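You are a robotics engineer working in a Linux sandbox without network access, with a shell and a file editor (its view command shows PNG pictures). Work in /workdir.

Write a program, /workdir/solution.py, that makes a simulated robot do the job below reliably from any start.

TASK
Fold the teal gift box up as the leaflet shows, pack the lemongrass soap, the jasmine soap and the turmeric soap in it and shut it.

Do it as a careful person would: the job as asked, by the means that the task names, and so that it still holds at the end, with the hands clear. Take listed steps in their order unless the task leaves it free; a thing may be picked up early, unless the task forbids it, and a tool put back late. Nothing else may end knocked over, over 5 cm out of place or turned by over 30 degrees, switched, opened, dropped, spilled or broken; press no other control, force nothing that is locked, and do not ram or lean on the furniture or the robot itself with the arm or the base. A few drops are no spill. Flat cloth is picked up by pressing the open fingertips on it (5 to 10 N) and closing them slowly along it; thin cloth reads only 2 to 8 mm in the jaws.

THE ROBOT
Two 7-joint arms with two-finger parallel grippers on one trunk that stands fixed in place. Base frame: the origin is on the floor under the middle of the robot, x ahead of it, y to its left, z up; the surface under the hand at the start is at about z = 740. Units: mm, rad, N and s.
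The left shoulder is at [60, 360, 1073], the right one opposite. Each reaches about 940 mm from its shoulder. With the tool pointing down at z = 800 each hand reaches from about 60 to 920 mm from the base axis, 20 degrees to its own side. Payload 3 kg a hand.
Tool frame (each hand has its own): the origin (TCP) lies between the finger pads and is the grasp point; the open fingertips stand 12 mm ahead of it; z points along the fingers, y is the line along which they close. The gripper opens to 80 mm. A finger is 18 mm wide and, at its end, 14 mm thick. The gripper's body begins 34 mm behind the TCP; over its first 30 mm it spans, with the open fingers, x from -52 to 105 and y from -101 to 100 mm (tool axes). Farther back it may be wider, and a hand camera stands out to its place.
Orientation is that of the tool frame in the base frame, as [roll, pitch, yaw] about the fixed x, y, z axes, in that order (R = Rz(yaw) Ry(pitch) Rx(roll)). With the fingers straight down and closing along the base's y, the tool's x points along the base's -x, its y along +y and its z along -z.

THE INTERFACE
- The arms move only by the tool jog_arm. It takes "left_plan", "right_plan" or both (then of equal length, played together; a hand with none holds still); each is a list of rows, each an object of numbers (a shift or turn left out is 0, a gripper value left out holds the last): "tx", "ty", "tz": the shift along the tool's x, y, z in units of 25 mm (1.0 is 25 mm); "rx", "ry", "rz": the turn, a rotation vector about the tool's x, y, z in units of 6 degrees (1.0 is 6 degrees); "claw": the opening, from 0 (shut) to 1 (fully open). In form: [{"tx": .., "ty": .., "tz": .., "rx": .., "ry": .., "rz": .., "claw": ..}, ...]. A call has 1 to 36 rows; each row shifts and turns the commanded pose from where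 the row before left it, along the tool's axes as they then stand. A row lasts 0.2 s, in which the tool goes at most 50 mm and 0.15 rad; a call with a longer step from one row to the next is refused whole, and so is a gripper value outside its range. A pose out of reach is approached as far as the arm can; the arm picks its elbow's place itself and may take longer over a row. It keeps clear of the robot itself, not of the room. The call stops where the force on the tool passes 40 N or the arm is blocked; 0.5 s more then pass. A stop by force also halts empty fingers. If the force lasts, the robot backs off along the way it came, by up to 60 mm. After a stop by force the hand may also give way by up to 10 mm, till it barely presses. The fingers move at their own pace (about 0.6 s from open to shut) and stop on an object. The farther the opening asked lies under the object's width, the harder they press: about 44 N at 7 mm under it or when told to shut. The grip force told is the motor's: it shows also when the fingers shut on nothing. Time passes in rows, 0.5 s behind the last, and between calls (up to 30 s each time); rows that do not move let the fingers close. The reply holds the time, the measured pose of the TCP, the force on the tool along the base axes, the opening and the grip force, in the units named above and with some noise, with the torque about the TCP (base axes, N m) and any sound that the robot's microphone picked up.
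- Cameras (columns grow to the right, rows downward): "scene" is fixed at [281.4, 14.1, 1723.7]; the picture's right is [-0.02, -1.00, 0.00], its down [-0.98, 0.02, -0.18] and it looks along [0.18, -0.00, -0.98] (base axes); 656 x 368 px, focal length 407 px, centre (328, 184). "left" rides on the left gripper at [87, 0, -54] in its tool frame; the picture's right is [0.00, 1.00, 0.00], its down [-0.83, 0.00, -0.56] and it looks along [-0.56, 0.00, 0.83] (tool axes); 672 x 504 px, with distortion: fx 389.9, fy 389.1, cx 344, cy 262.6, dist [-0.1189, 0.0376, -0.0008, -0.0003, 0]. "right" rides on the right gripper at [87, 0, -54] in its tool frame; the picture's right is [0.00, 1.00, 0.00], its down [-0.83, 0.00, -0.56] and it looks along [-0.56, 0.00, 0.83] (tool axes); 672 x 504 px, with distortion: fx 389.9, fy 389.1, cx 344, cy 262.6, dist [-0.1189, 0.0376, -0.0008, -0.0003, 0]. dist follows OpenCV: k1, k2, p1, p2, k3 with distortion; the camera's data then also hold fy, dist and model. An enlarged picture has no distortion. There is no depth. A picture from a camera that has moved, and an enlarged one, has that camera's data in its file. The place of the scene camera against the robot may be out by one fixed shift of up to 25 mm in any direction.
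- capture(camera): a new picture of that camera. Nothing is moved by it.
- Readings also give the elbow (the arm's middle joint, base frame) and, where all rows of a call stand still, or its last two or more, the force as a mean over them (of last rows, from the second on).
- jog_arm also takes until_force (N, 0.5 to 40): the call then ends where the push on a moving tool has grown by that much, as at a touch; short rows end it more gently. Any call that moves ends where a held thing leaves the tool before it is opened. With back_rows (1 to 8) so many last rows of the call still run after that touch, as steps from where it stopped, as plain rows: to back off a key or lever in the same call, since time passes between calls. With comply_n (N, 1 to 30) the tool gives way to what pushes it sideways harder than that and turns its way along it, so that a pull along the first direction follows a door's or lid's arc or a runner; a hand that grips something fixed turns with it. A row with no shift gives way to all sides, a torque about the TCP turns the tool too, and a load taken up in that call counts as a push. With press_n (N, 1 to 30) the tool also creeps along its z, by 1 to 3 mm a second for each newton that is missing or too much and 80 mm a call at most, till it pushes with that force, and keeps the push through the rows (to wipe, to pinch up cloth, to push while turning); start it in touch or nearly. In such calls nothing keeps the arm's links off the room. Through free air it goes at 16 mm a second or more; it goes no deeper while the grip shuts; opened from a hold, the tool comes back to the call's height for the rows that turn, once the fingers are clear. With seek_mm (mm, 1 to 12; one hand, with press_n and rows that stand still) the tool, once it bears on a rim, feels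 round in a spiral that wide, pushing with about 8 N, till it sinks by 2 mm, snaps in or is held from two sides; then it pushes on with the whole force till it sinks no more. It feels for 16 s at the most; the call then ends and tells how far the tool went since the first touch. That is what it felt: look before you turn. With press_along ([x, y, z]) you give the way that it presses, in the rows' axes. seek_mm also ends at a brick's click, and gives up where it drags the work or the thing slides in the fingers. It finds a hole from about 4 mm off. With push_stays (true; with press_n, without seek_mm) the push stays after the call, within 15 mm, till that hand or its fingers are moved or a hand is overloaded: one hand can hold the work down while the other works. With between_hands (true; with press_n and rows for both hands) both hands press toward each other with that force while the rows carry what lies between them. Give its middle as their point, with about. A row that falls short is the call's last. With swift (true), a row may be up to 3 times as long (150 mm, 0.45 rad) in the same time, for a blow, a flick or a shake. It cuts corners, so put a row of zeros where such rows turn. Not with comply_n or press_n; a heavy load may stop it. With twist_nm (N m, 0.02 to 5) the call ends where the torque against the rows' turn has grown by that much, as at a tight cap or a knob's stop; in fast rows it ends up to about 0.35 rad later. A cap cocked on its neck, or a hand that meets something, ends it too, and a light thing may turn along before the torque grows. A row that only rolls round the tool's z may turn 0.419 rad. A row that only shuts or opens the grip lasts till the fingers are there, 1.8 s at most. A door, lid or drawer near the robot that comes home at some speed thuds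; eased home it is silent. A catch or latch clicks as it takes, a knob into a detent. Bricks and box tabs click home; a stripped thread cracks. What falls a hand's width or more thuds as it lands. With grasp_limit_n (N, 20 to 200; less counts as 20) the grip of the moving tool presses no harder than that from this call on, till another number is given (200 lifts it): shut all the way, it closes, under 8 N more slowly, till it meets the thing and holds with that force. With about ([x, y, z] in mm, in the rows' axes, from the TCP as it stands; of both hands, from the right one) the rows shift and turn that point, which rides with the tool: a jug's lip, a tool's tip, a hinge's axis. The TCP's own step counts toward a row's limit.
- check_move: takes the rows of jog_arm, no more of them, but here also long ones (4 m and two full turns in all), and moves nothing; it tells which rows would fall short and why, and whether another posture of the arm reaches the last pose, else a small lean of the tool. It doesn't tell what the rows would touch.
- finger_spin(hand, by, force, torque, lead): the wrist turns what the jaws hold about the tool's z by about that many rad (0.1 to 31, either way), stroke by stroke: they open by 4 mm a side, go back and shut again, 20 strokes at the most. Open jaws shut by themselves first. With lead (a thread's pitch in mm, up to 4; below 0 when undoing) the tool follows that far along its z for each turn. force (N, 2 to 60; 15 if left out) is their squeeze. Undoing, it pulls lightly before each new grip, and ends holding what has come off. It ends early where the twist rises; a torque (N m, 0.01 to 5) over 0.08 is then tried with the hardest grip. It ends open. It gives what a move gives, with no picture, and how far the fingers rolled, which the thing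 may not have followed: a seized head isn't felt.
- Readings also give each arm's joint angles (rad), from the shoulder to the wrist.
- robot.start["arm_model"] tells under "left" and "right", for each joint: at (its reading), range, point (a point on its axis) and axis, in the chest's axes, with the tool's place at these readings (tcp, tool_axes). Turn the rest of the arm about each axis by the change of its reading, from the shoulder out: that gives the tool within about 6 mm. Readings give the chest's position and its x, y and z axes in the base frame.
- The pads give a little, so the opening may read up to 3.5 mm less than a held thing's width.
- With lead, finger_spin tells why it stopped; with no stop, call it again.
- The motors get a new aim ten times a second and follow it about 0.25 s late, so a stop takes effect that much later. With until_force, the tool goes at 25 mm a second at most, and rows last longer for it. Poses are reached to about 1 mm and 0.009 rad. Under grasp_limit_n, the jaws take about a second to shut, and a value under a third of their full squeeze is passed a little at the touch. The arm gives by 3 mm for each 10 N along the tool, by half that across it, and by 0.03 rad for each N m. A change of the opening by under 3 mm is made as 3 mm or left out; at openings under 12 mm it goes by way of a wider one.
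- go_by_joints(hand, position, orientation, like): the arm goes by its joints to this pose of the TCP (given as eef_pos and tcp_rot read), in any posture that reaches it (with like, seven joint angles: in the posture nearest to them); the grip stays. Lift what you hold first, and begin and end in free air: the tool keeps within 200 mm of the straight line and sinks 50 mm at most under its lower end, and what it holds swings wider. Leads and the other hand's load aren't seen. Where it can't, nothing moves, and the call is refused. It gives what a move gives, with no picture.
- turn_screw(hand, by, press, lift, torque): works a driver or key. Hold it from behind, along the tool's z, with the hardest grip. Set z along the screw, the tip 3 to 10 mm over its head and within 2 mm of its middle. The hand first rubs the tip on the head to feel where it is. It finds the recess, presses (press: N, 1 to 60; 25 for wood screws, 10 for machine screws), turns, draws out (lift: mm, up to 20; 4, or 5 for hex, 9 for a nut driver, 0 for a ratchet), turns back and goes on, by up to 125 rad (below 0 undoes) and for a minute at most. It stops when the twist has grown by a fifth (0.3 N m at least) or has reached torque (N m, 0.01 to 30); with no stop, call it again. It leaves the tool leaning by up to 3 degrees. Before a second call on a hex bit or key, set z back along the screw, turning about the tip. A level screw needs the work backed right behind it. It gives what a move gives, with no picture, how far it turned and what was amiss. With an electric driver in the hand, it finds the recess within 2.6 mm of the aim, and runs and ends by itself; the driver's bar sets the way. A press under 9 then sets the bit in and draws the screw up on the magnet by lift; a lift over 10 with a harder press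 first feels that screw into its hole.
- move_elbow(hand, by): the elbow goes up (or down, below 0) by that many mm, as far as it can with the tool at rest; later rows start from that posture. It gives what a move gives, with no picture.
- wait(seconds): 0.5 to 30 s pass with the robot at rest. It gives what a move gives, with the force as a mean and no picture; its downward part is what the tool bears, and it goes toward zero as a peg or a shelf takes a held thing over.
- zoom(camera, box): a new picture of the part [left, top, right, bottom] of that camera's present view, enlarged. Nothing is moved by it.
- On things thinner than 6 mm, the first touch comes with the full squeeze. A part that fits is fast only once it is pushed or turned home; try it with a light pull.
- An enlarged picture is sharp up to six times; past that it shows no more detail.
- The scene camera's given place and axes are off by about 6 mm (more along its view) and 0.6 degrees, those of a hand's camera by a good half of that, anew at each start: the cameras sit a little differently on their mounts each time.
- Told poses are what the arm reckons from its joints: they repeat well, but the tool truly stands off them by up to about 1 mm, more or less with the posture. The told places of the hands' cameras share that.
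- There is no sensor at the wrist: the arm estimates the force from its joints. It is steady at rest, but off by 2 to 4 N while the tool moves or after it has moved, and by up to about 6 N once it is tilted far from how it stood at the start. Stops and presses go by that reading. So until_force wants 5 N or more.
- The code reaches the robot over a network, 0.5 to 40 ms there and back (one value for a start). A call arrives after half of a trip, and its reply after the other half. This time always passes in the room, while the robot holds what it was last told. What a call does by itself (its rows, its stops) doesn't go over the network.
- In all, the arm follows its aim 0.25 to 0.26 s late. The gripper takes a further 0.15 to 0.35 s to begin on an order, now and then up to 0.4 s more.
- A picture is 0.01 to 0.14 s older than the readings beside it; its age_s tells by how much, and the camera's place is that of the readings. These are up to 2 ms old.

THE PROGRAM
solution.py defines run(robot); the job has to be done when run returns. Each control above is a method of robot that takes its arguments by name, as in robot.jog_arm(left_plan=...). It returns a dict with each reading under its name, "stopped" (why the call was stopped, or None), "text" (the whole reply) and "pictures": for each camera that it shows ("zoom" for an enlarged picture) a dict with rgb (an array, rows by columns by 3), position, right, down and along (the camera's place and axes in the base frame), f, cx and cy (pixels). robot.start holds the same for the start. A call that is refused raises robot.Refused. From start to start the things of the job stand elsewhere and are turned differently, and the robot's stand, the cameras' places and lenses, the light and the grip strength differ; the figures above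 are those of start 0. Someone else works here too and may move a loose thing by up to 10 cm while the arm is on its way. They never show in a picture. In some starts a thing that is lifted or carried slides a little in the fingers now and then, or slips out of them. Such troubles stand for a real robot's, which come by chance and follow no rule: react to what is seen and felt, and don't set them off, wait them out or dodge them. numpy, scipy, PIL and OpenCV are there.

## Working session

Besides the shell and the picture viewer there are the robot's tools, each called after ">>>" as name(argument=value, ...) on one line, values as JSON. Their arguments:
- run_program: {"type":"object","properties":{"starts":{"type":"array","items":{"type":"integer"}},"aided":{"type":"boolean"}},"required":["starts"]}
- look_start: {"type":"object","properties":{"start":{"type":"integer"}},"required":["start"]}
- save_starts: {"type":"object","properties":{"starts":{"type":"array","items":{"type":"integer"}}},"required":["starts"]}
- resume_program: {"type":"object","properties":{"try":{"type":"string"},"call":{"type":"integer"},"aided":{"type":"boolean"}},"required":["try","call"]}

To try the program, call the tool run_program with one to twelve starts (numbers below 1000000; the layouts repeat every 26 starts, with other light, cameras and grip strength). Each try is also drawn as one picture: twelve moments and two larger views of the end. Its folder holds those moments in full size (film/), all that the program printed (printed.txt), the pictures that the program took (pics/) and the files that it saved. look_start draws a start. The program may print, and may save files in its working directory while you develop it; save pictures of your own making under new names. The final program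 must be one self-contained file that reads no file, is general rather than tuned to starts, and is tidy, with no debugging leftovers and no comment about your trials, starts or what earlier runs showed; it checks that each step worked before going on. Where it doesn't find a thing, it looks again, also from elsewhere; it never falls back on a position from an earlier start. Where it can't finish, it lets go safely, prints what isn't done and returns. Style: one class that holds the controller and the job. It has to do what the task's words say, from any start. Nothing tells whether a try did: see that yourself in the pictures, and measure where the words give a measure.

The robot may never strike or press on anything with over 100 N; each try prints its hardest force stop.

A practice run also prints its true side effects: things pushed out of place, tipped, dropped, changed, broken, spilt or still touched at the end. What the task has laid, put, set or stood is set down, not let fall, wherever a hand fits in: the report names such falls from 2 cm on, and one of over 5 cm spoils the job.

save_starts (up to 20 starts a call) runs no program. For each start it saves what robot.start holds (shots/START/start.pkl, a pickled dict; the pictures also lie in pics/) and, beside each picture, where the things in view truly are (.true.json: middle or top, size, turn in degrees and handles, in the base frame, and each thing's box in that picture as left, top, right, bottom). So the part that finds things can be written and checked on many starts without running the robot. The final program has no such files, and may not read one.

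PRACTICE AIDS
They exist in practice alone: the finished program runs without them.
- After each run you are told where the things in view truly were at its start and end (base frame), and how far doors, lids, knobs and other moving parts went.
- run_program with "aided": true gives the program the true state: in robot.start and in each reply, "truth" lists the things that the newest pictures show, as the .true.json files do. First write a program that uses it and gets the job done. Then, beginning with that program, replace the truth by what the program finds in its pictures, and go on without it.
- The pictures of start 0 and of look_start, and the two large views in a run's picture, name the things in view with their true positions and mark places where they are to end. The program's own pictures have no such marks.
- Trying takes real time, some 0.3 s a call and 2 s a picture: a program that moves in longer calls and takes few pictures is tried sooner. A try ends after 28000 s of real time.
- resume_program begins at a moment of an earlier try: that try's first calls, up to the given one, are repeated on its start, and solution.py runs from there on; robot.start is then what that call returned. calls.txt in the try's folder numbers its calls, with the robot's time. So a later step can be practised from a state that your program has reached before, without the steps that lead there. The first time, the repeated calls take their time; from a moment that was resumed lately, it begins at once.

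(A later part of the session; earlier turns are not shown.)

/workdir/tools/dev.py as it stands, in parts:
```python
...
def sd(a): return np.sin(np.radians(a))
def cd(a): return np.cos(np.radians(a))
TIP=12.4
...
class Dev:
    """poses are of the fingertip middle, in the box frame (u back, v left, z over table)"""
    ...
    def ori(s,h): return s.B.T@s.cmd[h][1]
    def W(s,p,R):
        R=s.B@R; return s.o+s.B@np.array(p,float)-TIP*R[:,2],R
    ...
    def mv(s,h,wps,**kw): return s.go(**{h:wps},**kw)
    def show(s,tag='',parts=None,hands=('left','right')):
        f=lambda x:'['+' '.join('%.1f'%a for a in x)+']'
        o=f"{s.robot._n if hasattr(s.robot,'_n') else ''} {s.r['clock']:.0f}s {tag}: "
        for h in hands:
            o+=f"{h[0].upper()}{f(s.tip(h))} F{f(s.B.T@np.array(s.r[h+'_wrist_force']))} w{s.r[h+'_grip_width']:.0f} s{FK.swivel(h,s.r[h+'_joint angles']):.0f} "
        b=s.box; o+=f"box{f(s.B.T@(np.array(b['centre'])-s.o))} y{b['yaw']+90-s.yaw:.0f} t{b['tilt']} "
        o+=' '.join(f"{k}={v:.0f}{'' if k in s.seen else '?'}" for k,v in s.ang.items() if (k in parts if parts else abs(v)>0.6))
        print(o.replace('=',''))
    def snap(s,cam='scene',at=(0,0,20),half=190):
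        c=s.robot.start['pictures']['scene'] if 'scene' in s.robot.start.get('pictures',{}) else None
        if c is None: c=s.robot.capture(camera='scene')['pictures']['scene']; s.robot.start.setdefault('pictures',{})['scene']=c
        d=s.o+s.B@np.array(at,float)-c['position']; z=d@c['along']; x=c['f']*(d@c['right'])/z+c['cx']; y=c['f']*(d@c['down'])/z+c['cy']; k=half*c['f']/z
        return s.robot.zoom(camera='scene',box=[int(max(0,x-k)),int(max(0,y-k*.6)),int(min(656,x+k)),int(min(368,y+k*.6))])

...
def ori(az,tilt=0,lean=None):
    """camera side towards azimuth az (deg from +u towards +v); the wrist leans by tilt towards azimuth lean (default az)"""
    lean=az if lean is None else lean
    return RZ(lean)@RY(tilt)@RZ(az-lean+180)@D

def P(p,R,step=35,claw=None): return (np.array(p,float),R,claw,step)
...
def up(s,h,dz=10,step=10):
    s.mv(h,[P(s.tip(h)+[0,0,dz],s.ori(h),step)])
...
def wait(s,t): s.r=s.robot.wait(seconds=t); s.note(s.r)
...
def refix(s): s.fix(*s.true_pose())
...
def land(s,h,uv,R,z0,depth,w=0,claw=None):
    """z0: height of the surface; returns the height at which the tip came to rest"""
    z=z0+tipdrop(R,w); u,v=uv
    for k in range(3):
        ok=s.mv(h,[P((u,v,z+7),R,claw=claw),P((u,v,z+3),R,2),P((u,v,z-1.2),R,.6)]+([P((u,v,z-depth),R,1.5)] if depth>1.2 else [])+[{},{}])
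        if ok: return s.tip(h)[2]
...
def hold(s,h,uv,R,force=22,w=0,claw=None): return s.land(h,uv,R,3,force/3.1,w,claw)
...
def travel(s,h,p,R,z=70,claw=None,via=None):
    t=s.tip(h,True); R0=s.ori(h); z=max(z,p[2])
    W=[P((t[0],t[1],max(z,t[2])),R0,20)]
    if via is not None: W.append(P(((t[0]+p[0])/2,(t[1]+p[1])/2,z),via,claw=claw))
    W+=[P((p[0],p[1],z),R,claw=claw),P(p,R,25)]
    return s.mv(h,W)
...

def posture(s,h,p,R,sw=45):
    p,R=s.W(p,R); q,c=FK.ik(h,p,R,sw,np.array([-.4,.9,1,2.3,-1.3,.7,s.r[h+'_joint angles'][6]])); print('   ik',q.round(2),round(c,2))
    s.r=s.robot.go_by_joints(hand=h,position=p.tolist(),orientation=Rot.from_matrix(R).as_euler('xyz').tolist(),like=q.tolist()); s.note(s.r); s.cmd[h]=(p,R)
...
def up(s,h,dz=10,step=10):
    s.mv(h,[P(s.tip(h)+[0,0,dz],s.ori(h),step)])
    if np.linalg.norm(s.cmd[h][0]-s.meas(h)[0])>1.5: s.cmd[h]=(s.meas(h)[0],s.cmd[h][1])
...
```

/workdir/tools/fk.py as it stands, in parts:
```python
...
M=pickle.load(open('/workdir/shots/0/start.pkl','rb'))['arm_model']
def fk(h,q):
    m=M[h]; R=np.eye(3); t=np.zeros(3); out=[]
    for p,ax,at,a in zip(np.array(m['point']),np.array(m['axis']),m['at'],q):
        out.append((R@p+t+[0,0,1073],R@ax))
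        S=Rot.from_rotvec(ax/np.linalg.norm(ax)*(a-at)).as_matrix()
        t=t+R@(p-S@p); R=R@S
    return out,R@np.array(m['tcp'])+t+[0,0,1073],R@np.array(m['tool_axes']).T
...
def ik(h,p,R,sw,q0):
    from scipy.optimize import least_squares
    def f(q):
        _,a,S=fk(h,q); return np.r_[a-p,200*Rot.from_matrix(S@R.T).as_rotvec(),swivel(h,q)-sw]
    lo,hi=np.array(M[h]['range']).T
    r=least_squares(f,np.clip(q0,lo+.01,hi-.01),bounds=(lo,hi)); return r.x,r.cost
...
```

>>> resume_program(try="032_start12", call=131, aided=true)

```text
start 12: the program ran to its end; ended at 461 s after 13 calls; force stops 0; side effects: none; picture: runs/039_start12/film.png
truly, at the start (base frame, mm): teal gift box middle [514.0, -57.0, 741.0], turned -76.0 degrees; lemongrass soap middle [485.0, 247.0, 752.0], turned -11.0 degrees; teal gift box inside top [515.0, -57.0, 743.0], turned -76.0 degrees; jasmine soap middle [645.0, 323.0, 752.0], turned -120.0 degrees; turmeric soap middle [412.0, -336.0, 752.0], turned -154.0 degrees; teal gift box right side middle [541.0, -170.0, 741.0], turned to 0.0 degrees (shut 90.0, open 0.0); teal gift box right back ear middle [619.0, -151.0, 741.0], turned to 0.0 degrees (shut 90.0, open 0.0); teal gift box right front ear middle [461.0, -189.0, 741.0], turned to 0.0 degrees (shut 90.0, open 0.0); teal gift box back wall middle [593.0, -38.0, 741.0], turned to -0.0 degrees (shut 90.0, open 0.0); teal gift box front wall middle [435.0, -76.0, 741.0], turned to -0.0 degrees (shut 90.0, open 0.0); teal gift box right lid wing middle [694.0, -123.0, 741.0], turned to 0.0 degrees (shut 90.0, open 0.0); teal gift box wall top middle [412.0, -82.0, 741.0], turned to -0.0 degrees (shut 90.0, open 0.0); teal gift box lid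 middle [667.0, -20.0, 741.0], turned to -0.0 degrees (shut 90.0, open 0.0); teal gift box inner wall middle [391.0, -87.0, 741.0], turned to 0.0 degrees (shut 90.0, open 0.0); teal gift box left back ear middle [565.0, 74.0, 741.0], turned to 0.0 degrees (shut 90.0, open 0.0); teal gift box left lid wing middle [644.0, 83.0, 741.0], turned to 0.0 degrees (shut 90.0, open 0.0)
truly, at the end (base frame, mm): teal gift box middle [405.0, -79.0, 742.0], turned -80.0 degrees; lemongrass soap middle [485.0, 247.0, 752.0], turned -11.0 degrees; teal gift box inside top [407.0, -79.0, 743.0], turned -80.0 degrees; jasmine soap middle [645.0, 323.0, 752.0], turned -120.0 degrees; turmeric soap middle [412.0, -336.0, 752.0], turned -154.0 degrees; teal gift box right lid wing middle [578.0, -140.0, 756.0], turned to 94.9 degrees (shut 90.0, open 0.0); teal gift box left side middle [388.0, 16.0, 761.0], turned to 88.3 degrees (shut 90.0, open 0.0); teal gift box left back ear middle [450.0, 5.0, 761.0], turned to 86.0 degrees (shut 90.0, open 0.0); teal gift box left lid wing middle [546.0, 39.0, 756.0], turned to 94.3 degrees (shut 90.0, open 0.0); teal gift box right back ear middle [477.0, -142.0, 761.0], turned to 85.1 degrees (shut 90.0, open 0.0); teal gift box right side middle [422.0, -175.0, 761.0], turned to 88.3 degrees (shut 90.0, open 0.0); teal gift box lid flap middle [614.0, -42.0, 757.0], turned to 95.1 degrees (shut 90.0, open 0.0); teal gift box lid middle [560.0, -51.0, 742.0], turned to 0.0 degrees (shut 90.0, open 0.0); teal gift box back wall middle [485.0, -65.0, 742.0], turned to -0.0 degrees (shut 90.0, open 0.0); teal gift box wall top middle [347.0, -90.0, 781.0], turned to 79.6 degrees (shut 90.0, open 0.0); teal gift box inner wall middle [351.0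, -89.0, 763.0], turned to 99.2 degrees (shut 90.0, open 0.0)
truly, parts that move: teal gift box right side turns from 90 (shut) to 0 (open) degrees: 0 at the start, 0 to 88.3 on the way, 88.3 at the end; teal gift box right back ear turns from 90 (shut) to 0 (open) degrees: 0 at the start, 0 to 85.1 on the way, 85.1 at the end; teal gift box right front ear turns from 90 (shut) to 0 (open) degrees: 0 at the start, 0 to 0 on the way, 0 at the end; teal gift box back wall turns from 90 (shut) to 0 (open) degrees: -0 at the start, -0.1 to -0 on the way, -0 at the end; teal gift box front wall turns from 90 (shut) to 0 (open) degrees: -0 at the start, -0 to 89.3 on the way, 89.3 at the end; teal gift box right lid wing turns from 90 (shut) to 0 (open) degrees: 0 at the start, 0 to 94.9 on the way, 94.9 at the end; teal gift box wall top turns from 90 (shut) to 0 (open) degrees: -0 at the start, -0 to 79.6 on the way, 79.6 at the end; teal gift box lid turns from 90 (shut) to 0 (open) degrees: -0 at the start, -0 to -0 on the way, 0 at the end
1 418s start: L[54.7 197.0 111.0] F[0.5 0.7 0.6] w0 s52 R[164.2 -198.9 109.7] F[-0.6 -0.3 0.5] w0 s58 box[0.1 -0.0 2.0] y0 t0 FL0
6 431s touch z00.0: R[256.8 -27.1 0.1] F[8.8 -0.4 2.1] w0 s60 box[-0.9 0.2 1.0] y-1 t0 LID0 FL0
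     edge 0.3 off [-3.8  1.1 -1.6]
7 434s lift: R[251.5 -28.6 15.0] F[8.5 -3.0 -0.9] w0 s59 box[-1.7 1.3 2.0] y-1 t0 LID0 FL29
8 436s off: R[262.0 -26.6 0.9] F[0.2 0.3 -1.1] w0 s61 box[-1.7 1.3 2.0] y-1 t0 LID0 FL9
10 451s over 170: R[206.8 -25.0 9.2] F[-3.4 -0.1 6.8] w0 s59 box[-1.7 1.3 1.0] y-1 t0 LID-0 FL160
11 454s rest: R[247.7 -26.0 60.0] F[-0.9 0.1 -0.8] w0 s60 box[-1.7 1.3 1.0] y-1 t0 LID0 FL95
14 461s end: L[59.3 200.1 110.1] F[0.0 -0.3 0.6] w80 s53 R[150.0 -200.4 109.7] F[-1.1 -0.3 0.2] w0 s57 box[-1.7 1.3 2.0] y-1 t0 RW95 LS88 LBE86 LW94 RBE85 RS88 FL95 WT80 IW99 FW89?
```

```bash
cd /workdir; cat >> tools/dev.py <<'E'
def e2(a): return np.array([cd(a),sd(a)])
def lidpt(b,l,s=113,out=1.5): return np.array([61.5,1.5])+39*e2(b)+s*e2(b+l)+out*e2(b+l-90)
CURVE=np.array([(0,0),(4,3),(13,10),(34,20),(46,30),(57,40),(66,50),(74,60),(81,70),(86,80),(90,90)],float)
def bl(phi): return np.interp(phi,CURVE.sum(1),CURVE[:,0]),np.interp(phi,CURVE.sum(1),CURVE[:,1])
def pack(s,h,name,v,U=3.3,z=14):
    t=s.soap[name]; c=s.B.T@(np.array(t['centre'])-s.o); az0=90 if h=='left' else -90
    az=az0+(t['yaw']-s.yaw-az0+90)%180-90; R=ori(az); print('   az',az)
    s.travel(h,(c[0],c[1],45),R,z=90,claw=80); s.mv(h,[P((c[0],c[1],z),R,8),{'claw':0},{}],grasp_limit_n=20); s.show('grip',hands=(h,),parts=()) 
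    print('   ',s.r[h+'_grip_width'],s.r[h+'_grasp_force'])
    R1=ori(az0); s.mv(h,[P((c[0],c[1],z+55),R,12),P((U,v,z+55),R1,25),P((U,v,z+8),R1,8),P((U,v,z+2.5),R1,1),{}]); s.show('down',hands=(h,),parts=('BW',))
    s.mv(h,[{'claw':73},{},P((U,v,z+30),R1,6),P((U,v,90),R1,20)]); s.show('left',hands=(h,),parts=('BW',)); print('    soap',(s.B.T@(np.array(s.soap[name]['centre'])-s.o)).round(1),s.soap[name]['yaw']-s.yaw)
    s.travel(h,(0,np.sign(az0)*230,100),R1)
Dev.pack=pack
E
cat > solution.py <<'E'
import sys; sys.path.insert(0,'/workdir/tools')
from dev import *
def run(robot):
    d=Dev(robot); d.ang.update(FW=89); d.refix(); K=('BW','LID','FL'); h='right'; R=ori(-90); V=-50
    sh=lambda t:d.show(t,hands=(h,),parts=K)
    H=ori(180,15); d.travel('left',(-28,25,20),H,claw=80,z=80); d.hold('left',(-28,25),H,22); d.show('hold',parts=())
    pt=lambda u,z,st=8:P((u+13.5,V,z),R,st)
    d.travel(h,pt(221,10)[0],R,claw=0); z0=d.land(h,pt(221,0)[0][:2],R,0,1.2)
    d.mv(h,[pt(212,z0-1,2),{}]); sh('touch')
    def on(phi):
        b,l=bl(phi)
        if phi<=90:
            c=lidpt(b,l); return pt(c[0]+1.5*cd(phi)-3*max(0,1-phi/50),max(z0-1,z0+c[1]-np.interp(phi,(0,25,70),(1,2,14))))
        return pt(*lidpt(b,l,99))
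    for a,b in ((1,8),(9,24),(26,50),(54,90),(94,117)):
        d.mv(h,[on(p) for p in np.linspace(a,b,8)]); sh('phi %d'%b)
    d.wait(6); sh('held')
    d.mv(h,[on(p) for p in np.arange(110,40,-10)]+[pt(190,150,15)]); sh('rest')
    d.travel(h,(100,-230,160),R); d.up('left',10,3); d.travel('left',(0,200,100),ori(90),z=100); d.refix(); d.show('free')
    d.pack('left','lemongrass',54); d.pack('left','jasmine',0); d.pack('right','turmeric',-54); d.show('end'); d.snap()
E
```

```text
(no output)
```

>>> resume_program(try="039_start12", call=144, aided=true)

```text
start 12: the program ran to its end; ended at 565 s after 33 calls; force stops 0; side effects: none; picture: runs/040_start12/film.png
truly, at the start (base frame, mm): teal gift box middle [514.0, -57.0, 741.0], turned -76.0 degrees; lemongrass soap middle [485.0, 247.0, 752.0], turned -11.0 degrees; teal gift box inside top [515.0, -57.0, 743.0], turned -76.0 degrees; jasmine soap middle [645.0, 323.0, 752.0], turned -120.0 degrees; turmeric soap middle [412.0, -336.0, 752.0], turned -154.0 degrees; teal gift box right side middle [541.0, -170.0, 741.0], turned to 0.0 degrees (shut 90.0, open 0.0); teal gift box right back ear middle [619.0, -151.0, 741.0], turned to 0.0 degrees (shut 90.0, open 0.0); teal gift box right front ear middle [461.0, -189.0, 741.0], turned to 0.0 degrees (shut 90.0, open 0.0); teal gift box back wall middle [593.0, -38.0, 741.0], turned to -0.0 degrees (shut 90.0, open 0.0); teal gift box front wall middle [435.0, -76.0, 741.0], turned to -0.0 degrees (shut 90.0, open 0.0); teal gift box right lid wing middle [694.0, -123.0, 741.0], turned to 0.0 degrees (shut 90.0, open 0.0); teal gift box wall top middle [412.0, -82.0, 741.0], turned to -0.0 degrees (shut 90.0, open 0.0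); teal gift box lid middle [667.0, -20.0, 741.0], turned to -0.0 degrees (shut 90.0, open 0.0); teal gift box inner wall middle [391.0, -87.0, 741.0], turned to 0.0 degrees (shut 90.0, open 0.0); teal gift box left back ear middle [565.0, 74.0, 741.0], turned to 0.0 degrees (shut 90.0, open 0.0); teal gift box left lid wing middle [644.0, 83.0, 741.0], turned to 0.0 degrees (shut 90.0, open 0.0)
truly, at the end (base frame, mm): teal gift box middle [404.0, -80.0, 741.0], turned -80.0 degrees; lemongrass soap middle [398.0, -27.0, 755.0], turned -80.0 degrees; teal gift box inside top [406.0, -80.0, 743.0], turned -80.0 degrees; jasmine soap middle [407.0, -79.0, 755.0], turned -80.0 degrees; turmeric soap middle [418.0, -132.0, 755.0], turned -80.0 degrees; teal gift box right side middle [421.0, -176.0, 761.0], turned to 88.3 degrees (shut 90.0, open 0.0); teal gift box left side middle [387.0, 15.0, 761.0], turned to 88.3 degrees (shut 90.0, open 0.0); teal gift box right back ear middle [476.0, -144.0, 761.0], turned to 85.1 degrees (shut 90.0, open 0.0); teal gift box left back ear middle [450.0, 4.0, 761.0], turned to 85.8 degrees (shut 90.0, open 0.0); teal gift box left front ear middle [334.0, -19.0, 762.0], turned to 89.5 degrees (shut 90.0, open 0.0); teal gift box right lid wing middle [565.0, -144.0, 783.0], turned to 94.9 degrees (shut 90.0, open 0.0); teal gift box left lid wing middle [533.0, 35.0, 783.0], turned to 94.3 degrees (shut 90.0, open 0.0); teal gift box wall top middle [346.0, -90.0, 781.0], turned to 79.6 degrees (shut 90.0, open 0.0); teal gift box inner wall middle [350.0, -90.0, 763.0], turned to 99.1 degrees (shut 90.0, open 0.0); teal gift box front wall middle [343.0, -91.0, 761.0], turned to 89.3 degrees (shut 90.0, open 0.0); teal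 gift box back wall middle [484.0, -66.0, 743.0], turned to 3.7 degrees (shut 90.0, open 0.0)
truly, parts that move: teal gift box right side turns from 90 (shut) to 0 (open) degrees: 0 at the start, 0 to 88.3 on the way, 88.3 at the end; teal gift box right back ear turns from 90 (shut) to 0 (open) degrees: 0 at the start, 0 to 85.1 on the way, 85.1 at the end; teal gift box right front ear turns from 90 (shut) to 0 (open) degrees: 0 at the start, 0 to 0 on the way, 0 at the end; teal gift box back wall turns from 90 (shut) to 0 (open) degrees: -0 at the start, -0.1 to 22.1 on the way, 3.7 at the end; teal gift box front wall turns from 90 (shut) to 0 (open) degrees: -0 at the start, -0 to 89.3 on the way, 89.3 at the end; teal gift box right lid wing turns from 90 (shut) to 0 (open) degrees: 0 at the start, 0 to 94.9 on the way, 94.9 at the end; teal gift box wall top turns from 90 (shut) to 0 (open) degrees: -0 at the start, -0 to 79.6 on the way, 79.6 at the end; teal gift box lid turns from 90 (shut) to 0 (open) degrees: -0 at the start, -0 to 27.2 on the way, 22.4 at the end
95 LS88 LBE86 LW94 RBE85 RS88 FL95? WT80 IW99 FW89
6 476s touch: R[227.4 -49.3 -0.1] F[6.2 1.4 2.4] w0 s59 box[-0.1 -1.0 1.0] y-0 t0 FL108 LID0 BW0
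7 478s phi 8: R[226.4 -49.8 17.6] F[4.3 -0.4 0.2] w0 s59 box[-0.1 -1.0 1.0] y-0 t0 FL102 LID4 BW4
8 480s phi 24: R[216.9 -49.6 53.2] F[1.9 -0.9 -0.6] w0 s59 box[-0.1 -1.0 1.0] y-0 t0 FL97 LID11 BW12
9 483s phi 50: R[184.9 -49.3 100.3] F[4.5 1.0 3.7] w0 s58 box[-0.1 -1.0 1.0] y-0 t0 FL95 LID27 BW22
10 486s phi 90: R[99.9 -49.5 131.7] F[0.1 0.7 0.3] w0 s56 box[-0.1 -1.0 1.0] y-0 t0 FL95 LID22 BW3
   CLEARANCE hands 3 l7b/body floor 14 fin
11 489s phi 117: R[47.7 -49.2 125.8] F[-0.1 0.8 1.3] w0 s55 box[-0.1 -1.0 1.0] y-0 t0 FL95 LID22 BW3
12 495s held: R[47.5 -49.2 126.0] F[-0.5 1.0 1.1] w0 s55 box[-0.1 -1.0 1.0] y-0 t0 FL95 LID22 BW3
   CLEARANCE hands 5 body/l7b floor 14 fin
13 501s rest: R[203.9 -49.3 149.8] F[0.1 1.0 0.6] w0 s58 box[-0.1 -1.0 1.0] y-0 t0 FL95 LID22 BW3
16 510s free: L[0.1 200.9 100.0] F[-0.5 -0.0 0.6] w80 s2 R[102.0 -228.0 159.1] F[0.1 1.3 -0.2] w0 s58 box[0.2 -0.0 1.0] y-0 t0 RW95 LS88 LBE86 LW94 RBE85 RS88 FL95? LID22 BW4 WT80 IW99 FW89
   az 158.8084497634261
18 515s grip: L[136.8 307.8 14.3] F[-0.3 0.1 1.7] w68 s9 box[0.2 -0.0 1.0] y-0 t0 RW95 LS88 LBE86 LW94 RBE85 RS88 FL95 LID22 BW4 WT80 IW99 FW89?
    67.6 20.7
19 522s down: L[3.4 54.3 17.6] F[0.0 -0.3 1.0] w68 s21 box[0.2 -0.0 1.0] y-0 t0 BW4
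20 525s left: L[3.8 54.9 90.2] F[-0.8 1.5 1.2] w72 s19 box[0.2 -0.0 1.0] y-0 t0 BW4
    soap [ 2.7 53.4 15. ] -90.1915502365739
   az 49.8084497634261
23 533s grip: L[306.8 354.8 13.9] F[0.1 0.1 0.7] w68 s26 box[0.2 -0.0 1.0] y-0 t0 RW95 LS88? LBE86 LW94 RBE85 RS88 FL95 LID22 BW4 WT80 IW99 FW89
    67.6 20.8
25 542s down: L[3.6 0.2 16.8] F[-0.6 0.6 1.4] w68 s23 box[0.2 -0.0 1.0] y-0 t0 BW4
26 545s left: L[3.1 -0.0 90.1] F[0.1 0.6 1.5] w72 s21 box[-0.8 0.1 1.0] y-0 t0 BW4
    soap [ 2.3  0.6 15. ] -90.1915502365739
   az -164.1915502365739
29 554s grip: R[-37.2 -252.7 14.2] F[-1.6 -0.0 0.4] w68 s45 box[-0.8 0.1 1.0] y-0 t0 RW95 LS88 LBE86 LW94 RBE85 RS88 FL95? LID22 BW4 WT80 IW99 FW89
    67.6 20.9
30 560s down: R[4.3 -53.6 17.1] F[-1.1 0.7 -0.4] w68 s54 box[-0.8 0.1 1.0] y-0 t0 BW4
31 563s left: R[4.3 -53.8 89.9] F[-1.4 -0.5 0.0] w72 s53 box[-0.8 0.1 1.0] y-0 t0 BW4
    soap [  3.8 -53.5  15. ] -90.1915502365739
32 565s end: L[-0.6 229.9 100.2] F[0.4 -0.4 1.2] w72 s-4 R[0.8 -229.8 100.1] F[0.3 0.8 0.1] w72 s53 box[-0.8 0.1 1.0] y-0 t0 RW95 LS88 LBE86 LW94 RBE85 RS88 FL95? LID22 BW4 WT80 IW99 FW89
```

```bash
cd /workdir; cat > solution.py <<'E'
import sys; sys.path.insert(0,'/workdir/tools')
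from dev import *
def run(robot):
    d=Dev(robot); d.ang.update(FW=89,BW=3.7,LID=22.4); d.refix(); K=('BW','LID','FL','WT'); h='right'; R=ori(-90); V=-50
    sh=lambda t:d.show(t,hands=(h,),parts=K)
    H=ori(180,25); d.travel('left',(-55,25,70),H,claw=60,z=100); d.posture('left',(-55,25,70),H); d.land('left',(-55,25),H,42,5); d.show('hold',parts=K)
    pt=lambda u,z,st=8:P((u+13.5,V,z),R,st)
    def on(phi,ov):
        b,l=bl(phi)
        if phi<=90: c=lidpt(b,l); return pt(c[0]+1.5*cd(phi),c[1]-ov)
        return pt(*lidpt(b,l,113-ov))
    c=lidpt(3.7,22.4); d.travel(h,pt(c[0]+15,c[1]-16)[0],R,z=110,claw=0)
    for a,b in ((26,50),(54,90),(94,110),(112,128)):
        d.mv(h,[on(p,16) for p in np.linspace(a,b,6)]); sh('phi %d'%b)
    d.wait(6); sh('held')
    d.mv(h,[on(p,16) for p in np.arange(120,30,-10)]); sh('rest')
    for a,b in ((50,90),(94,128)):
        d.mv(h,[on(p,18) for p in np.linspace(a,b,8)]); sh('phi %d'%b)
    d.up('left',10,3); d.mv('left',[P((-110,100,70),H),P((-110,230,90),ori(180))]); sh('free')
    for a,b in ((132,150),(152,160),(162,166),(167,170)):
        d.mv(h,[on(p,18) for p in np.linspace(a,b,4)]); sh('phi %d'%b)
    d.snap(half=120)
E
```

```text
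(no output)
```

>>> resume_program(try="040_start12", call=175, aided=true)

```text
start 12: the program ran to its end; ended at 622 s after 20 calls; force stops 0; side effects: none; picture: runs/041_start12/film.png
truly, at the start (base frame, mm): teal gift box middle [514.0, -57.0, 741.0], turned -76.0 degrees; lemongrass soap middle [485.0, 247.0, 752.0], turned -11.0 degrees; teal gift box inside top [515.0, -57.0, 743.0], turned -76.0 degrees; jasmine soap middle [645.0, 323.0, 752.0], turned -120.0 degrees; turmeric soap middle [412.0, -336.0, 752.0], turned -154.0 degrees; teal gift box right side middle [541.0, -170.0, 741.0], turned to 0.0 degrees (shut 90.0, open 0.0); teal gift box right back ear middle [619.0, -151.0, 741.0], turned to 0.0 degrees (shut 90.0, open 0.0); teal gift box right front ear middle [461.0, -189.0, 741.0], turned to 0.0 degrees (shut 90.0, open 0.0); teal gift box back wall middle [593.0, -38.0, 741.0], turned to -0.0 degrees (shut 90.0, open 0.0); teal gift box front wall middle [435.0, -76.0, 741.0], turned to -0.0 degrees (shut 90.0, open 0.0); teal gift box right lid wing middle [694.0, -123.0, 741.0], turned to 0.0 degrees (shut 90.0, open 0.0); teal gift box wall top middle [412.0, -82.0, 741.0], turned to -0.0 degrees (shut 90.0, open 0.0); teal gift box lid middle [667.0, -20.0, 741.0], turned to -0.0 degrees (shut 90.0, open 0.0); teal gift box inner wall middle [391.0, -87.0, 741.0], turned to 0.0 degrees (shut 90.0, open 0.0); teal gift box left back ear middle [565.0, 74.0, 741.0], turned to 0.0 degrees (shut 90.0, open 0.0); teal gift box left lid wing middle [644.0, 83.0, 741.0], turned to 0.0 degrees (shut 90.0, open 0.0)
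truly, at the end (base frame, mm): teal gift box middle [404.0, -81.0, 741.0], turned -80.0 degrees; lemongrass soap middle [396.0, -28.0, 755.0], turned -79.0 degrees; teal gift box inside top [406.0, -80.0, 743.0], turned -80.0 degrees; jasmine soap middle [407.0, -79.0, 755.0], turned -80.0 degrees; turmeric soap middle [415.0, -134.0, 755.0], turned -81.0 degrees; teal gift box right front ear middle [359.0, -163.0, 762.0], turned to 89.5 degrees (shut 90.0, open 0.0); teal gift box wall top middle [346.0, -91.0, 781.0], turned to 79.6 degrees (shut 90.0, open 0.0); teal gift box right side middle [421.0, -176.0, 761.0], turned to 88.3 degrees (shut 90.0, open 0.0); teal gift box inner wall middle [350.0, -90.0, 763.0], turned to 99.1 degrees (shut 90.0, open 0.0); teal gift box front wall middle [343.0, -91.0, 761.0], turned to 89.3 degrees (shut 90.0, open 0.0); teal gift box right back ear middle [476.0, -144.0, 761.0], turned to 85.5 degrees (shut 90.0, open 0.0); teal gift box back wall middle [484.0, -67.0, 743.0], turned to 5.7 degrees (shut 90.0, open 0.0); teal gift box left back ear middle [450.0, 3.0, 761.0], turned to 85.8 degrees (shut 90.0, open 0.0); teal gift box left side middle [387.0, 15.0, 761.0], turned to 88.3 degrees (shut 90.0, open 0.0); teal gift box right lid wing middle [552.0, -147.0, 796.0], turned to 94.9 degrees (shut 90.0, open 0.0); teal gift box lid middle [544.0, -56.0, 784.0], turned to 37.4 degrees (shut 90.0, open 0.0)
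truly, parts that move: teal gift box right side turns from 90 (shut) to 0 (open) degrees: 0 at the start, 0 to 88.3 on the way, 88.3 at the end; teal gift box right back ear turns from 90 (shut) to 0 (open) degrees: 0 at the start, 0 to 117.7 on the way, 85.5 at the end; teal gift box right front ear turns from 90 (shut) to 0 (open) degrees: 0 at the start, 0 to 89.5 on the way, 89.5 at the end; teal gift box back wall turns from 90 (shut) to 0 (open) degrees: -0 at the start, -0 to 26.5 on the way, 5.7 at the end; teal gift box front wall turns from 90 (shut) to 0 (open) degrees: -0 at the start, -0 to 89.4 on the way, 89.3 at the end; teal gift box right lid wing turns from 90 (shut) to 0 (open) degrees: 0 at the start, 0 to 99.8 on the way, 94.9 at the end; teal gift box wall top turns from 90 (shut) to 0 (open) degrees: -0 at the start, -0 to 79.6 on the way, 79.6 at the end; teal gift box lid turns from 90 (shut) to 0 (open) degrees: -0 at the start, -0 to 89.5 on the way, 37.4 at the end
   ik [ 0.02  0.65  1.02  2.27 -1.31  0.91  2.08] 502.82
4 578s hold: L[-55.1 25.2 43.8] F[-0.5 2.2 9.9] w60 s-23 R[2.8 -229.3 100.5] F[-0.9 1.3 -0.3] w72 s53 box[0.0 0.2 1.0] y-0 t0 WT80 BW4 LID22
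6 584s phi 50: R[183.8 -49.9 91.2] F[-0.2 1.8 0.0] w0 s57 box[0.0 0.2 1.0] y-0 t0 WT80 BW12 LID40 FL95
7 588s phi 90: R[101.0 -49.6 129.5] F[0.2 0.2 -0.7] w0 s54 box[-0.1 -0.8 3.0] y-0 t1 WT80 BW26 LID68 FL95
8 590s phi 110: R[61.1 -49.6 128.5] F[-0.3 0.2 0.8] w0 s54 box[-0.1 -0.8 1.0] y-0 t0 WT80 BW24 LID79 FL95
9 592s phi 128: R[31.4 -49.6 120.7] F[3.4 0.0 12.7] w0 s53 box[-0.1 -0.8 1.0] y-0 t0 WT80 BW24? LID88 FL95
10 598s held: R[30.6 -49.3 119.7] F[1.7 0.2 10.2] w0 s54 box[-0.1 -0.8 1.0] y-0 t0 WT80 BW24? LID90 FL95
11 604s rest: R[200.4 -49.1 73.7] F[-1.8 -0.3 -0.8] w0 s57 box[-0.1 -0.8 1.0] y-0 t0 WT80 BW0 LID24 FL100
12 608s phi 90: R[99.8 -49.9 128.1] F[-0.4 0.1 1.1] w0 s54 box[-0.1 -0.8 1.0] y-0 t0 WT80 BW6 LID37 FL95
13 612s phi 128: R[31.1 -49.6 115.9] F[-0.2 0.7 1.4] w0 s53 box[-0.1 -0.8 1.0] y-0 t0 WT80 BW6 LID37 FL95
15 616s free: R[30.8 -49.7 115.8] F[-1.0 0.2 -0.2] w0 s53 box[-0.1 -0.8 1.0] y-0 t0 WT80 BW6 LID37 FL95
16 618s phi 150: R[0.0 -49.3 89.7] F[-0.5 0.2 -0.7] w0 s52 box[-0.1 -0.8 1.0] y-0 t0 WT80 BW6 LID37 FL95
17 619s phi 160: R[-9.8 -49.0 75.5] F[-1.3 0.5 0.3] w0 s52 box[-0.1 -0.8 1.0] y-0 t0 WT80 BW6 LID37 FL95
18 620s phi 166: R[-13.5 -49.4 66.0] F[-1.3 1.7 0.5] w0 s52 box[-0.1 -0.8 1.0] y-0 t0 WT80 BW6 LID37 FL95
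19 622s phi 170: R[-15.6 -49.4 60.3] F[-0.5 -0.3 -0.1] w0 s52 box[-0.1 -0.8 1.0] y-0 t0 WT80 BW6 LID37 FL95
```

```bash
cd /workdir; cat > solution.py <<'E'
import sys; sys.path.insert(0,'/workdir/tools')
from dev import *
def run(robot):
    d=Dev(robot); d.ang.update(FW=89); d.refix(); K=('BW','LID','RW'); h='right'
    sh=lambda t:(d.show(t,hands=(h,),parts=K),print('      q',np.round(d.r['right_joint angles'],2)))
    H=ori(0,12,180); d.travel('left',(-20,58,20),ori(90,8),claw=0,z=80); d.travel('left',(-25,200,80),ori(90,8))
    def on(phi,st=8,claw=None,s=88.5,n=13):
        p=np.array([61.5,1.5])+s*e2(phi)+n*e2(phi+90); return P((p[0],-91.5,p[1]),ori(180,phi-33),st,claw)
    d.travel(h,on(0,n=70)[0],ori(180),z=110,claw=30); d.posture(h,on(0,n=70)[0],ori(180)); d.refix()
    H=ori(180,10); d.travel('left',(-25,150,80),H); d.posture('left',(-25,150,80),H); d.travel('left',(-25,58,20),H,z=80,claw=36); d.hold('left',(-25,58),H,22); d.show('hold',parts=())
    d.mv(h,[on(0,n=50),on(0),{'claw':0},{}]); sh('grip')
    for a,b in ((5,30),(35,60),(65,80),(83,91)):
        d.mv(h,[on(p) for p in np.linspace(a,b,5)]+[{}]); sh('phi %d'%b)
    d.wait(20); sh('held'); d.snap(half=130)
    d.mv(h,[on(p) for p in np.arange(85,54,-5)]+[{'claw':24},{},on(55,n=45)]); sh('rest')
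    d.travel(h,(0,-220,150),ori(180)); d.up('left',10,3); d.travel('left',(-25,200,100),ori(180),z=100); d.travel('left',(0,200,100),ori(90)); d.refix(); d.show('free')
    d.pack('left','lemongrass',54); d.pack('left','jasmine',0); d.pack('right','turmeric',-54); d.show('end'); d.snap()
E
sed -i "s/^    H=ori(0,12,180).*$//" solution.py
```

```text
(no output)
```

>>> resume_program(try="039_start12", call=144, aided=true)

```text
start 12: the program crashed; ended at 485 s after 9 calls; force stops 0; side effects: gift box is still touched; gift box right dust is still touched; picture: runs/042_start12/film.png
truly, at the start (base frame, mm): teal gift box middle [514.0, -57.0, 741.0], turned -76.0 degrees; lemongrass soap middle [485.0, 247.0, 752.0], turned -11.0 degrees; teal gift box inside top [515.0, -57.0, 743.0], turned -76.0 degrees; jasmine soap middle [645.0, 323.0, 752.0], turned -120.0 degrees; turmeric soap middle [412.0, -336.0, 752.0], turned -154.0 degrees; teal gift box right side middle [541.0, -170.0, 741.0], turned to 0.0 degrees (shut 90.0, open 0.0); teal gift box right back ear middle [619.0, -151.0, 741.0], turned to 0.0 degrees (shut 90.0, open 0.0); teal gift box right front ear middle [461.0, -189.0, 741.0], turned to 0.0 degrees (shut 90.0, open 0.0); teal gift box back wall middle [593.0, -38.0, 741.0], turned to -0.0 degrees (shut 90.0, open 0.0); teal gift box front wall middle [435.0, -76.0, 741.0], turned to -0.0 degrees (shut 90.0, open 0.0); teal gift box right lid wing middle [694.0, -123.0, 741.0], turned to 0.0 degrees (shut 90.0, open 0.0); teal gift box wall top middle [412.0, -82.0, 741.0], turned to -0.0 degrees (shut 90.0, open 0.0); teal gift box lid middle [667.0, -20.0, 741.0], turned to -0.0 degrees (shut 90.0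, open 0.0); teal gift box inner wall middle [391.0, -87.0, 741.0], turned to 0.0 degrees (shut 90.0, open 0.0); teal gift box left back ear middle [565.0, 74.0, 741.0], turned to 0.0 degrees (shut 90.0, open 0.0); teal gift box left lid wing middle [644.0, 83.0, 741.0], turned to 0.0 degrees (shut 90.0, open 0.0)
truly, at the end (base frame, mm): teal gift box middle [402.0, -75.0, 741.0], turned -82.0 degrees; lemongrass soap middle [485.0, 247.0, 752.0], turned -11.0 degrees; teal gift box inside top [404.0, -75.0, 743.0], turned -82.0 degrees; jasmine soap middle [645.0, 323.0, 752.0], turned -120.0 degrees; turmeric soap middle [412.0, -336.0, 752.0], turned -154.0 degrees; teal gift box right lid wing middle [517.0, -152.0, 831.0], turned to 88.1 degrees (shut 90.0, open 0.0); teal gift box left side middle [388.0, 21.0, 761.0], turned to 88.3 degrees (shut 90.0, open 0.0); teal gift box inner wall middle [348.0, -83.0, 763.0], turned to 99.2 degrees (shut 90.0, open 0.0); teal gift box front wall middle [341.0, -84.0, 761.0], turned to 89.3 degrees (shut 90.0, open 0.0); teal gift box wall top middle [344.0, -84.0, 781.0], turned to 79.6 degrees (shut 90.0, open 0.0); teal gift box right back ear middle [472.0, -140.0, 761.0], turned to 85.3 degrees (shut 90.0, open 0.0); teal gift box left back ear middle [450.0, 8.0, 761.0], turned to 85.8 degrees (shut 90.0, open 0.0); teal gift box lid middle [514.0, -59.0, 822.0], turned to 8.4 degrees (shut 90.0, open 0.0); teal gift box lid flap middle [528.0, -57.0, 877.0], turned to 95.0 degrees (shut 90.0, open 0.0); teal gift box back wall middle [475.0, -64.0, 757.0], turned to 52.3 degrees (shut 90.0, open 0.0); teal gift box right side middle [416.0, -171.0, 761.0], turned to 88.3 degrees (shut 90.0, open 0.0)
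truly, parts that move: teal gift box right side turns from 90 (shut) to 0 (open) degrees: 0 at the start, 0 to 88.3 on the way, 88.3 at the end; teal gift box right back ear turns from 90 (shut) to 0 (open) degrees: 0 at the start, 0 to 85.3 on the way, 85.3 at the end; teal gift box right front ear turns from 90 (shut) to 0 (open) degrees: 0 at the start, 0 to 0 on the way, 0 at the end; teal gift box back wall turns from 90 (shut) to 0 (open) degrees: -0 at the start, -0 to 52.3 on the way, 52.3 at the end; teal gift box front wall turns from 90 (shut) to 0 (open) degrees: -0 at the start, -0 to 89.3 on the way, 89.3 at the end; teal gift box right lid wing turns from 90 (shut) to 0 (open) degrees: 0 at the start, 0 to 94.9 on the way, 88.1 at the end; teal gift box wall top turns from 90 (shut) to 0 (open) degrees: -0 at the start, -0 to 79.6 on the way, 79.6 at the end; teal gift box lid turns from 90 (shut) to 0 (open) degrees: -0 at the start, -0 to 8.4 on the way, 8.4 at the end
   ik [-0.69  0.9   1.11  2.12 -1.11  0.9   0.92] 0.0
   ik [-0.7   0.8   1.36  2.59 -1.46  0.9   2.  ] 0.0
7 476s hold: L[-25.0 57.4 4.7] F[-1.2 5.5 23.3] w36 s24 R[149.8 -91.2 71.6] F[-0.9 -0.4 0.5] w30 s43 box[-2.0 5.5 1.0] y-1 t0 RW95 LS88 LBE86 LW94? RBE85 RS88 FL95 WT80 IW99 FW89
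8 480s grip: R[149.8 -91.5 14.7] F[-0.1 0.0 1.5] w3 s50 box[-2.2 4.5 1.0] y-1 t0 RW90 LID0 BW0
      q [-0.39  1.18  0.96  1.58 -0.72  1.46  0.63]
9 482s phi 30: R[131.5 -91.9 56.2] F[2.2 1.0 -1.9] w3 s42 box[-2.2 4.5 1.0] y-1 t0 RW89 LID6 BW25
      q [-0.66  0.87  1.05  2.14 -1.04  0.87  0.9 ]
10 485s phi 60: R[94.9 -91.6 85.4] F[1.5 -0.2 1.5] w3 s27 box[-2.2 4.5 1.0] y-2 t0 RW88 LID8 BW52
      q [-0.72  0.56  1.01  2.44 -1.88  0.45  1.72]
   CLEARANCE hands -4 body/l7b floor 14 fin
collision
```

```bash
cd /workdir; cat > /tmp/a.py <<'E'
import sys; sys.path.insert(0,'/workdir/tools')
from dev import *
import fk as FK
print(FK.M['left']['range']); print(FK.M['right']['range'])
for X in (400,460,520):
  for h,sv in (('right',-1),('left',1)):
    for sw in (30,50,70,90):
        q=np.array([-.5,1,1,1.8,-.8,1.3,.7]); out=[]
        for phi in (0,30,60,75,91):
            p=np.array([61.5,1.5])+88.5*e2(phi)+13*e2(phi+90); R=ori(180,phi-33)
            t=np.array([X+p[0],sv*91.5,740+p[1]])-TIP*R[:,2]
            q,c=FK.ik(h,t,R,sw,q); out.append(f"{q[3]:.2f} {q[4]:.2f} {q[5]:.2f} {q[6]:.2f}{'!' if c>.1 else ''}")
        o,_,_=FK.fk(h,q)
        print(X,h,sw,' | '.join(out[i] for i in (0,2,4)),q[:3].round(2),o[3][0].round())
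E
python3 /tmp/a.py
```

```text
[[-2.86234, 2.86234], [-1.72788, 1.72788], [-2.86234, 2.86234], [0.10472, 3.03687], [-2.86234, 2.86234], [-0.57596, 3.12414], [-3.64774, 2.07694]]
[[-2.86234, 2.86234], [-1.72788, 1.72788], [-2.86234, 2.86234], [0.10472, 3.03687], [-2.86234, 2.86234], [-0.57596, 3.12414], [-3.64774, 2.07694]]
400 right 30 1.65 -0.30 1.24 0.62 | 2.42 -1.75 0.66 1.91 | 2.72 -2.55 1.53 2.08! [-0.79  1.15  1.3 ] [ 326. -515. 1182.]
400 right 50 1.62 -0.63 1.35 0.81 | 2.44 -1.87 0.96 1.83 | 2.73 -2.61 1.59 2.08! [-0.79  1.22  1.28] [ 330. -522. 1159.]
400 right 70 1.59 -0.93 1.53 0.95 | 2.46 -2.01 1.24 1.73 | 2.74 -2.66 1.65 2.08! [-0.8   1.29  1.27] [ 333. -526. 1138.]
400 right 90 1.57 -1.19 1.73 1.04 | 2.49 -2.16 1.51 1.60 | 2.76 -2.86 1.76 1.86 [-0.89  1.56  1.21] [ 319. -558. 1048.]
400 left 30 1.65 -0.30 1.24 0.62 | 2.42 -1.75 0.66 1.91 | 2.72 -2.55 1.53 2.08! [-0.79  1.15  1.3 ] [ 326.  515. 1182.]
400 left 50 1.62 -0.63 1.35 0.81 | 2.44 -1.87 0.96 1.83 | 2.73 -2.61 1.59 2.08! [-0.79  1.22  1.28] [ 330.  522. 1159.]
400 left 70 1.59 -0.93 1.53 0.95 | 2.46 -2.01 1.24 1.73 | 2.74 -2.66 1.65 2.08! [-0.8   1.29  1.27] [ 333.  526. 1138.]
400 left 90 1.57 -1.19 1.73 1.04 | 2.49 -2.16 1.52 1.60 | 2.76 -2.86 1.76 1.86 [-0.89  1.56  1.21] [ 319.  558. 1048.]
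460 right 30 1.34 -0.30 1.39 0.56 | 2.26 -1.69 0.63 1.78 | 2.57 -2.52 1.37 2.08! [-0.75  1.07  1.26] [ 325. -500. 1202.]
460 right 50 1.31 -0.62 1.49 0.72 | 2.28 -1.84 0.91 1.71 | 2.59 -2.58 1.43 2.08! [-0.77  1.15  1.26] [ 330. -510. 1180.]
460 right 70 1.29 -0.92 1.63 0.83 | 2.30 -1.99 1.19 1.62 | 2.60 -2.65 1.51 2.04 [-0.8   1.26  1.26] [ 332. -526. 1146.]
460 right 90 1.26 -1.21 1.80 0.91 | 2.33 -2.15 1.46 1.50 | 2.62 -2.86 1.63 1.78 [-0.91  1.59  1.24] [ 314. -562. 1040.]
460 left 30 1.34 -0.30 1.39 0.56 | 2.26 -1.69 0.63 1.78 | 2.57 -2.52 1.37 2.08! [-0.75  1.07  1.26] [ 325.  500. 1202.]
460 left 50 1.31 -0.62 1.49 0.72 | 2.28 -1.84 0.92 1.71 | 2.59 -2.58 1.44 2.08! [-0.77  1.15  1.26] [ 330.  510. 1180.]
460 left 70 1.29 -0.92 1.63 0.83 | 2.30 -1.99 1.20 1.62 | 2.60 -2.65 1.51 2.04 [-0.8   1.26  1.26] [ 332.  526. 1146.]
460 left 90 1.26 -1.21 1.80 0.91 | 2.33 -2.15 1.46 1.50 | 2.62 -2.86 1.63 1.78 [-0.91  1.59  1.24] [ 314.  562. 1040.]
520 right 30 0.83 -0.30 1.63 0.48 | 2.09 -1.61 0.60 1.63 | 2.40 -2.49 1.22 2.08! [-0.68  1.01  1.19] [ 329. -479. 1216.]
520 right 50 0.80 -0.62 1.69 0.58 | 2.10 -1.79 0.88 1.59 | 2.42 -2.56 1.29 2.08! [-0.71  1.09  1.21] [ 333. -493. 1194.]
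520 right 70 0.78 -0.94 1.79 0.65 | 2.12 -1.96 1.15 1.51 | 2.44 -2.67 1.39 1.96 [-0.79  1.29  1.25] [ 335. -525. 1136.]
520 right 90 0.76 -1.26 1.90 0.69 | 2.15 -2.14 1.40 1.40 | 2.47 -2.85 1.52 1.71 [-0.9   1.62  1.27] [ 317. -557. 1033.]
520 left 30 0.82 -0.30 1.63 0.48 | 2.09 -1.61 0.60 1.63 | 2.41 -2.49 1.22 2.08! [-0.68  1.01  1.19] [ 329.  479. 1216.]
520 left 50 0.80 -0.62 1.69 0.57 | 2.10 -1.79 0.88 1.59 | 2.42 -2.56 1.29 2.08! [-0.71  1.09  1.21] [ 333.  493. 1193.]
520 left 70 0.77 -0.94 1.79 0.65 | 2.13 -1.96 1.15 1.51 | 2.45 -2.67 1.39 1.96 [-0.79  1.29  1.25] [ 335.  525. 1136.]
520 left 90 0.75 -1.26 1.90 0.69 | 2.15 -2.14 1.40 1.40 | 2.47 -2.85 1.52 1.71 [-0.9   1.62  1.27] [ 317.  557. 1033.]
```

```bash
cd /workdir; sed -i 's/R=ori(180,phi-33)/R=ori(0,25-phi)/; s/1.3,.7\])/1.3,-2.4])/; s/(30,50,70,90)/(30,50,70)/; s/((.right.,-1),(.left.,1))/(("right",-1),)/' /tmp/a.py; python3 /tmp/a.py | tail -9
python3 - <<'E'
s=open('/workdir/tools/dev.py').read()
s=s.replace("def posture(s,h,p,R,sw=45):\n    p,R=s.W(p,R); q,c=FK.ik(h,p,R,sw,np.array([-.4,.9,1,2.3,-1.3,.7,s.r[h+'_joint angles'][6]]))","def posture(s,h,p,R,sw=45,q7=None):\n    p,R=s.W(p,R); q,c=FK.ik(h,p,R,sw,np.array([-.4,.9,1,2.3,-1.3,.7,s.r[h+'_joint angles'][6] if q7 is None else q7]))")
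open('/workdir/tools/dev.py','w').write(s)
E
cat > solution.py <<'E'
import sys; sys.path.insert(0,'/workdir/tools')
from dev import *
def run(robot):
    d=Dev(robot); d.ang.update(FW=89); d.refix(); K=('BW','LID','RW'); h='right'
    sh=lambda t:(d.show(t,hands=(h,),parts=K),print('      q',np.round(d.r['right_joint angles'],2)))
    def on(phi,st=8,claw=None,s=88.5,n=13):
        p=np.array([61.5,1.5])+s*e2(phi)+n*e2(phi+90); return P((p[0],-91.5,p[1]),ori(0,25-phi),st,claw)
    d.travel(h,on(0,n=70)[0],ori(0),z=110,claw=30); d.posture(h,on(0,n=70)[0],ori(0),60); d.refix()
    H=ori(90,8); d.travel('left',(-72,55,20),H,z=80,claw=80); d.hold('left',(-72,55),H,22); d.show('hold',parts=())
    d.mv(h,[on(0,n=50),on(0),{'claw':0},{}]); sh('grip')
    for a,b in ((5,30),(35,60),(65,80),(83,92)):
        d.mv(h,[on(p) for p in np.linspace(a,b,5)]+[{}]); sh('phi %d'%b)
    d.wait(20); sh('held'); d.snap(half=130)
    d.mv(h,[on(p) for p in np.arange(85,54,-5)]+[{'claw':24},{},on(55,n=45)]); sh('rest')
    d.travel(h,(0,-220,150),ori(-90)); d.up('left',10,3); d.travel('left',(0,200,100),ori(90),z=100); d.refix(); d.show('free')
    d.pack('left','lemongrass',54); d.pack('left','jasmine',0); d.pack('right','turmeric',-54); d.show('end'); d.snap()
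E
```

```text
400 right 30 1.79 -0.40 1.07 -2.46 | 2.45 -1.96 0.74 -1.03 | 2.69 -2.37 1.39 -0.49 [-0.31  0.59  1.05] [ 281. -356. 1313.]
400 right 50 1.75 -0.75 1.21 -2.26 | 2.48 -2.06 1.02 -1.17 | 2.72 -2.54 1.60 -0.71 [-0.55  0.91  1.19] [ 329. -435. 1243.]
400 right 70 1.72 -1.04 1.42 -2.12 | 2.51 -2.18 1.29 -1.31 | 2.75 -2.78 1.76 -0.96 [-0.71  1.24  1.2 ] [ 344. -502. 1148.]
460 right 30 1.52 -0.38 1.20 -2.53 | 2.29 -1.93 0.68 -1.14 | 2.56 -2.46 1.29 -0.56 [-0.34  0.63  0.98] [ 293. -369. 1302.]
460 right 50 1.49 -0.72 1.32 -2.36 | 2.32 -2.04 0.96 -1.27 | 2.59 -2.61 1.48 -0.79 [-0.59  0.94  1.15] [ 330. -451. 1233.]
460 right 70 1.46 -1.03 1.50 -2.24 | 2.35 -2.17 1.22 -1.41 | 2.62 -2.82 1.62 -1.05 [-0.75  1.27  1.19] [ 339. -517. 1139.]
520 right 30 1.15 -0.37 1.37 -2.60 | 2.12 -1.87 0.63 -1.27 | 2.41 -2.51 1.19 -0.62 [-0.33  0.67  0.9 ] [ 305. -375. 1288.]
520 right 50 1.13 -0.70 1.46 -2.47 | 2.15 -2.00 0.90 -1.38 | 2.44 -2.66 1.36 -0.86 [-0.6   0.97  1.11] [ 335. -457. 1221.]
520 right 70 1.10 -1.02 1.60 -2.38 | 2.18 -2.15 1.16 -1.52 | 2.47 -2.84 1.49 -1.12 [-0.76  1.3   1.19] [ 339. -520. 1129.]
```

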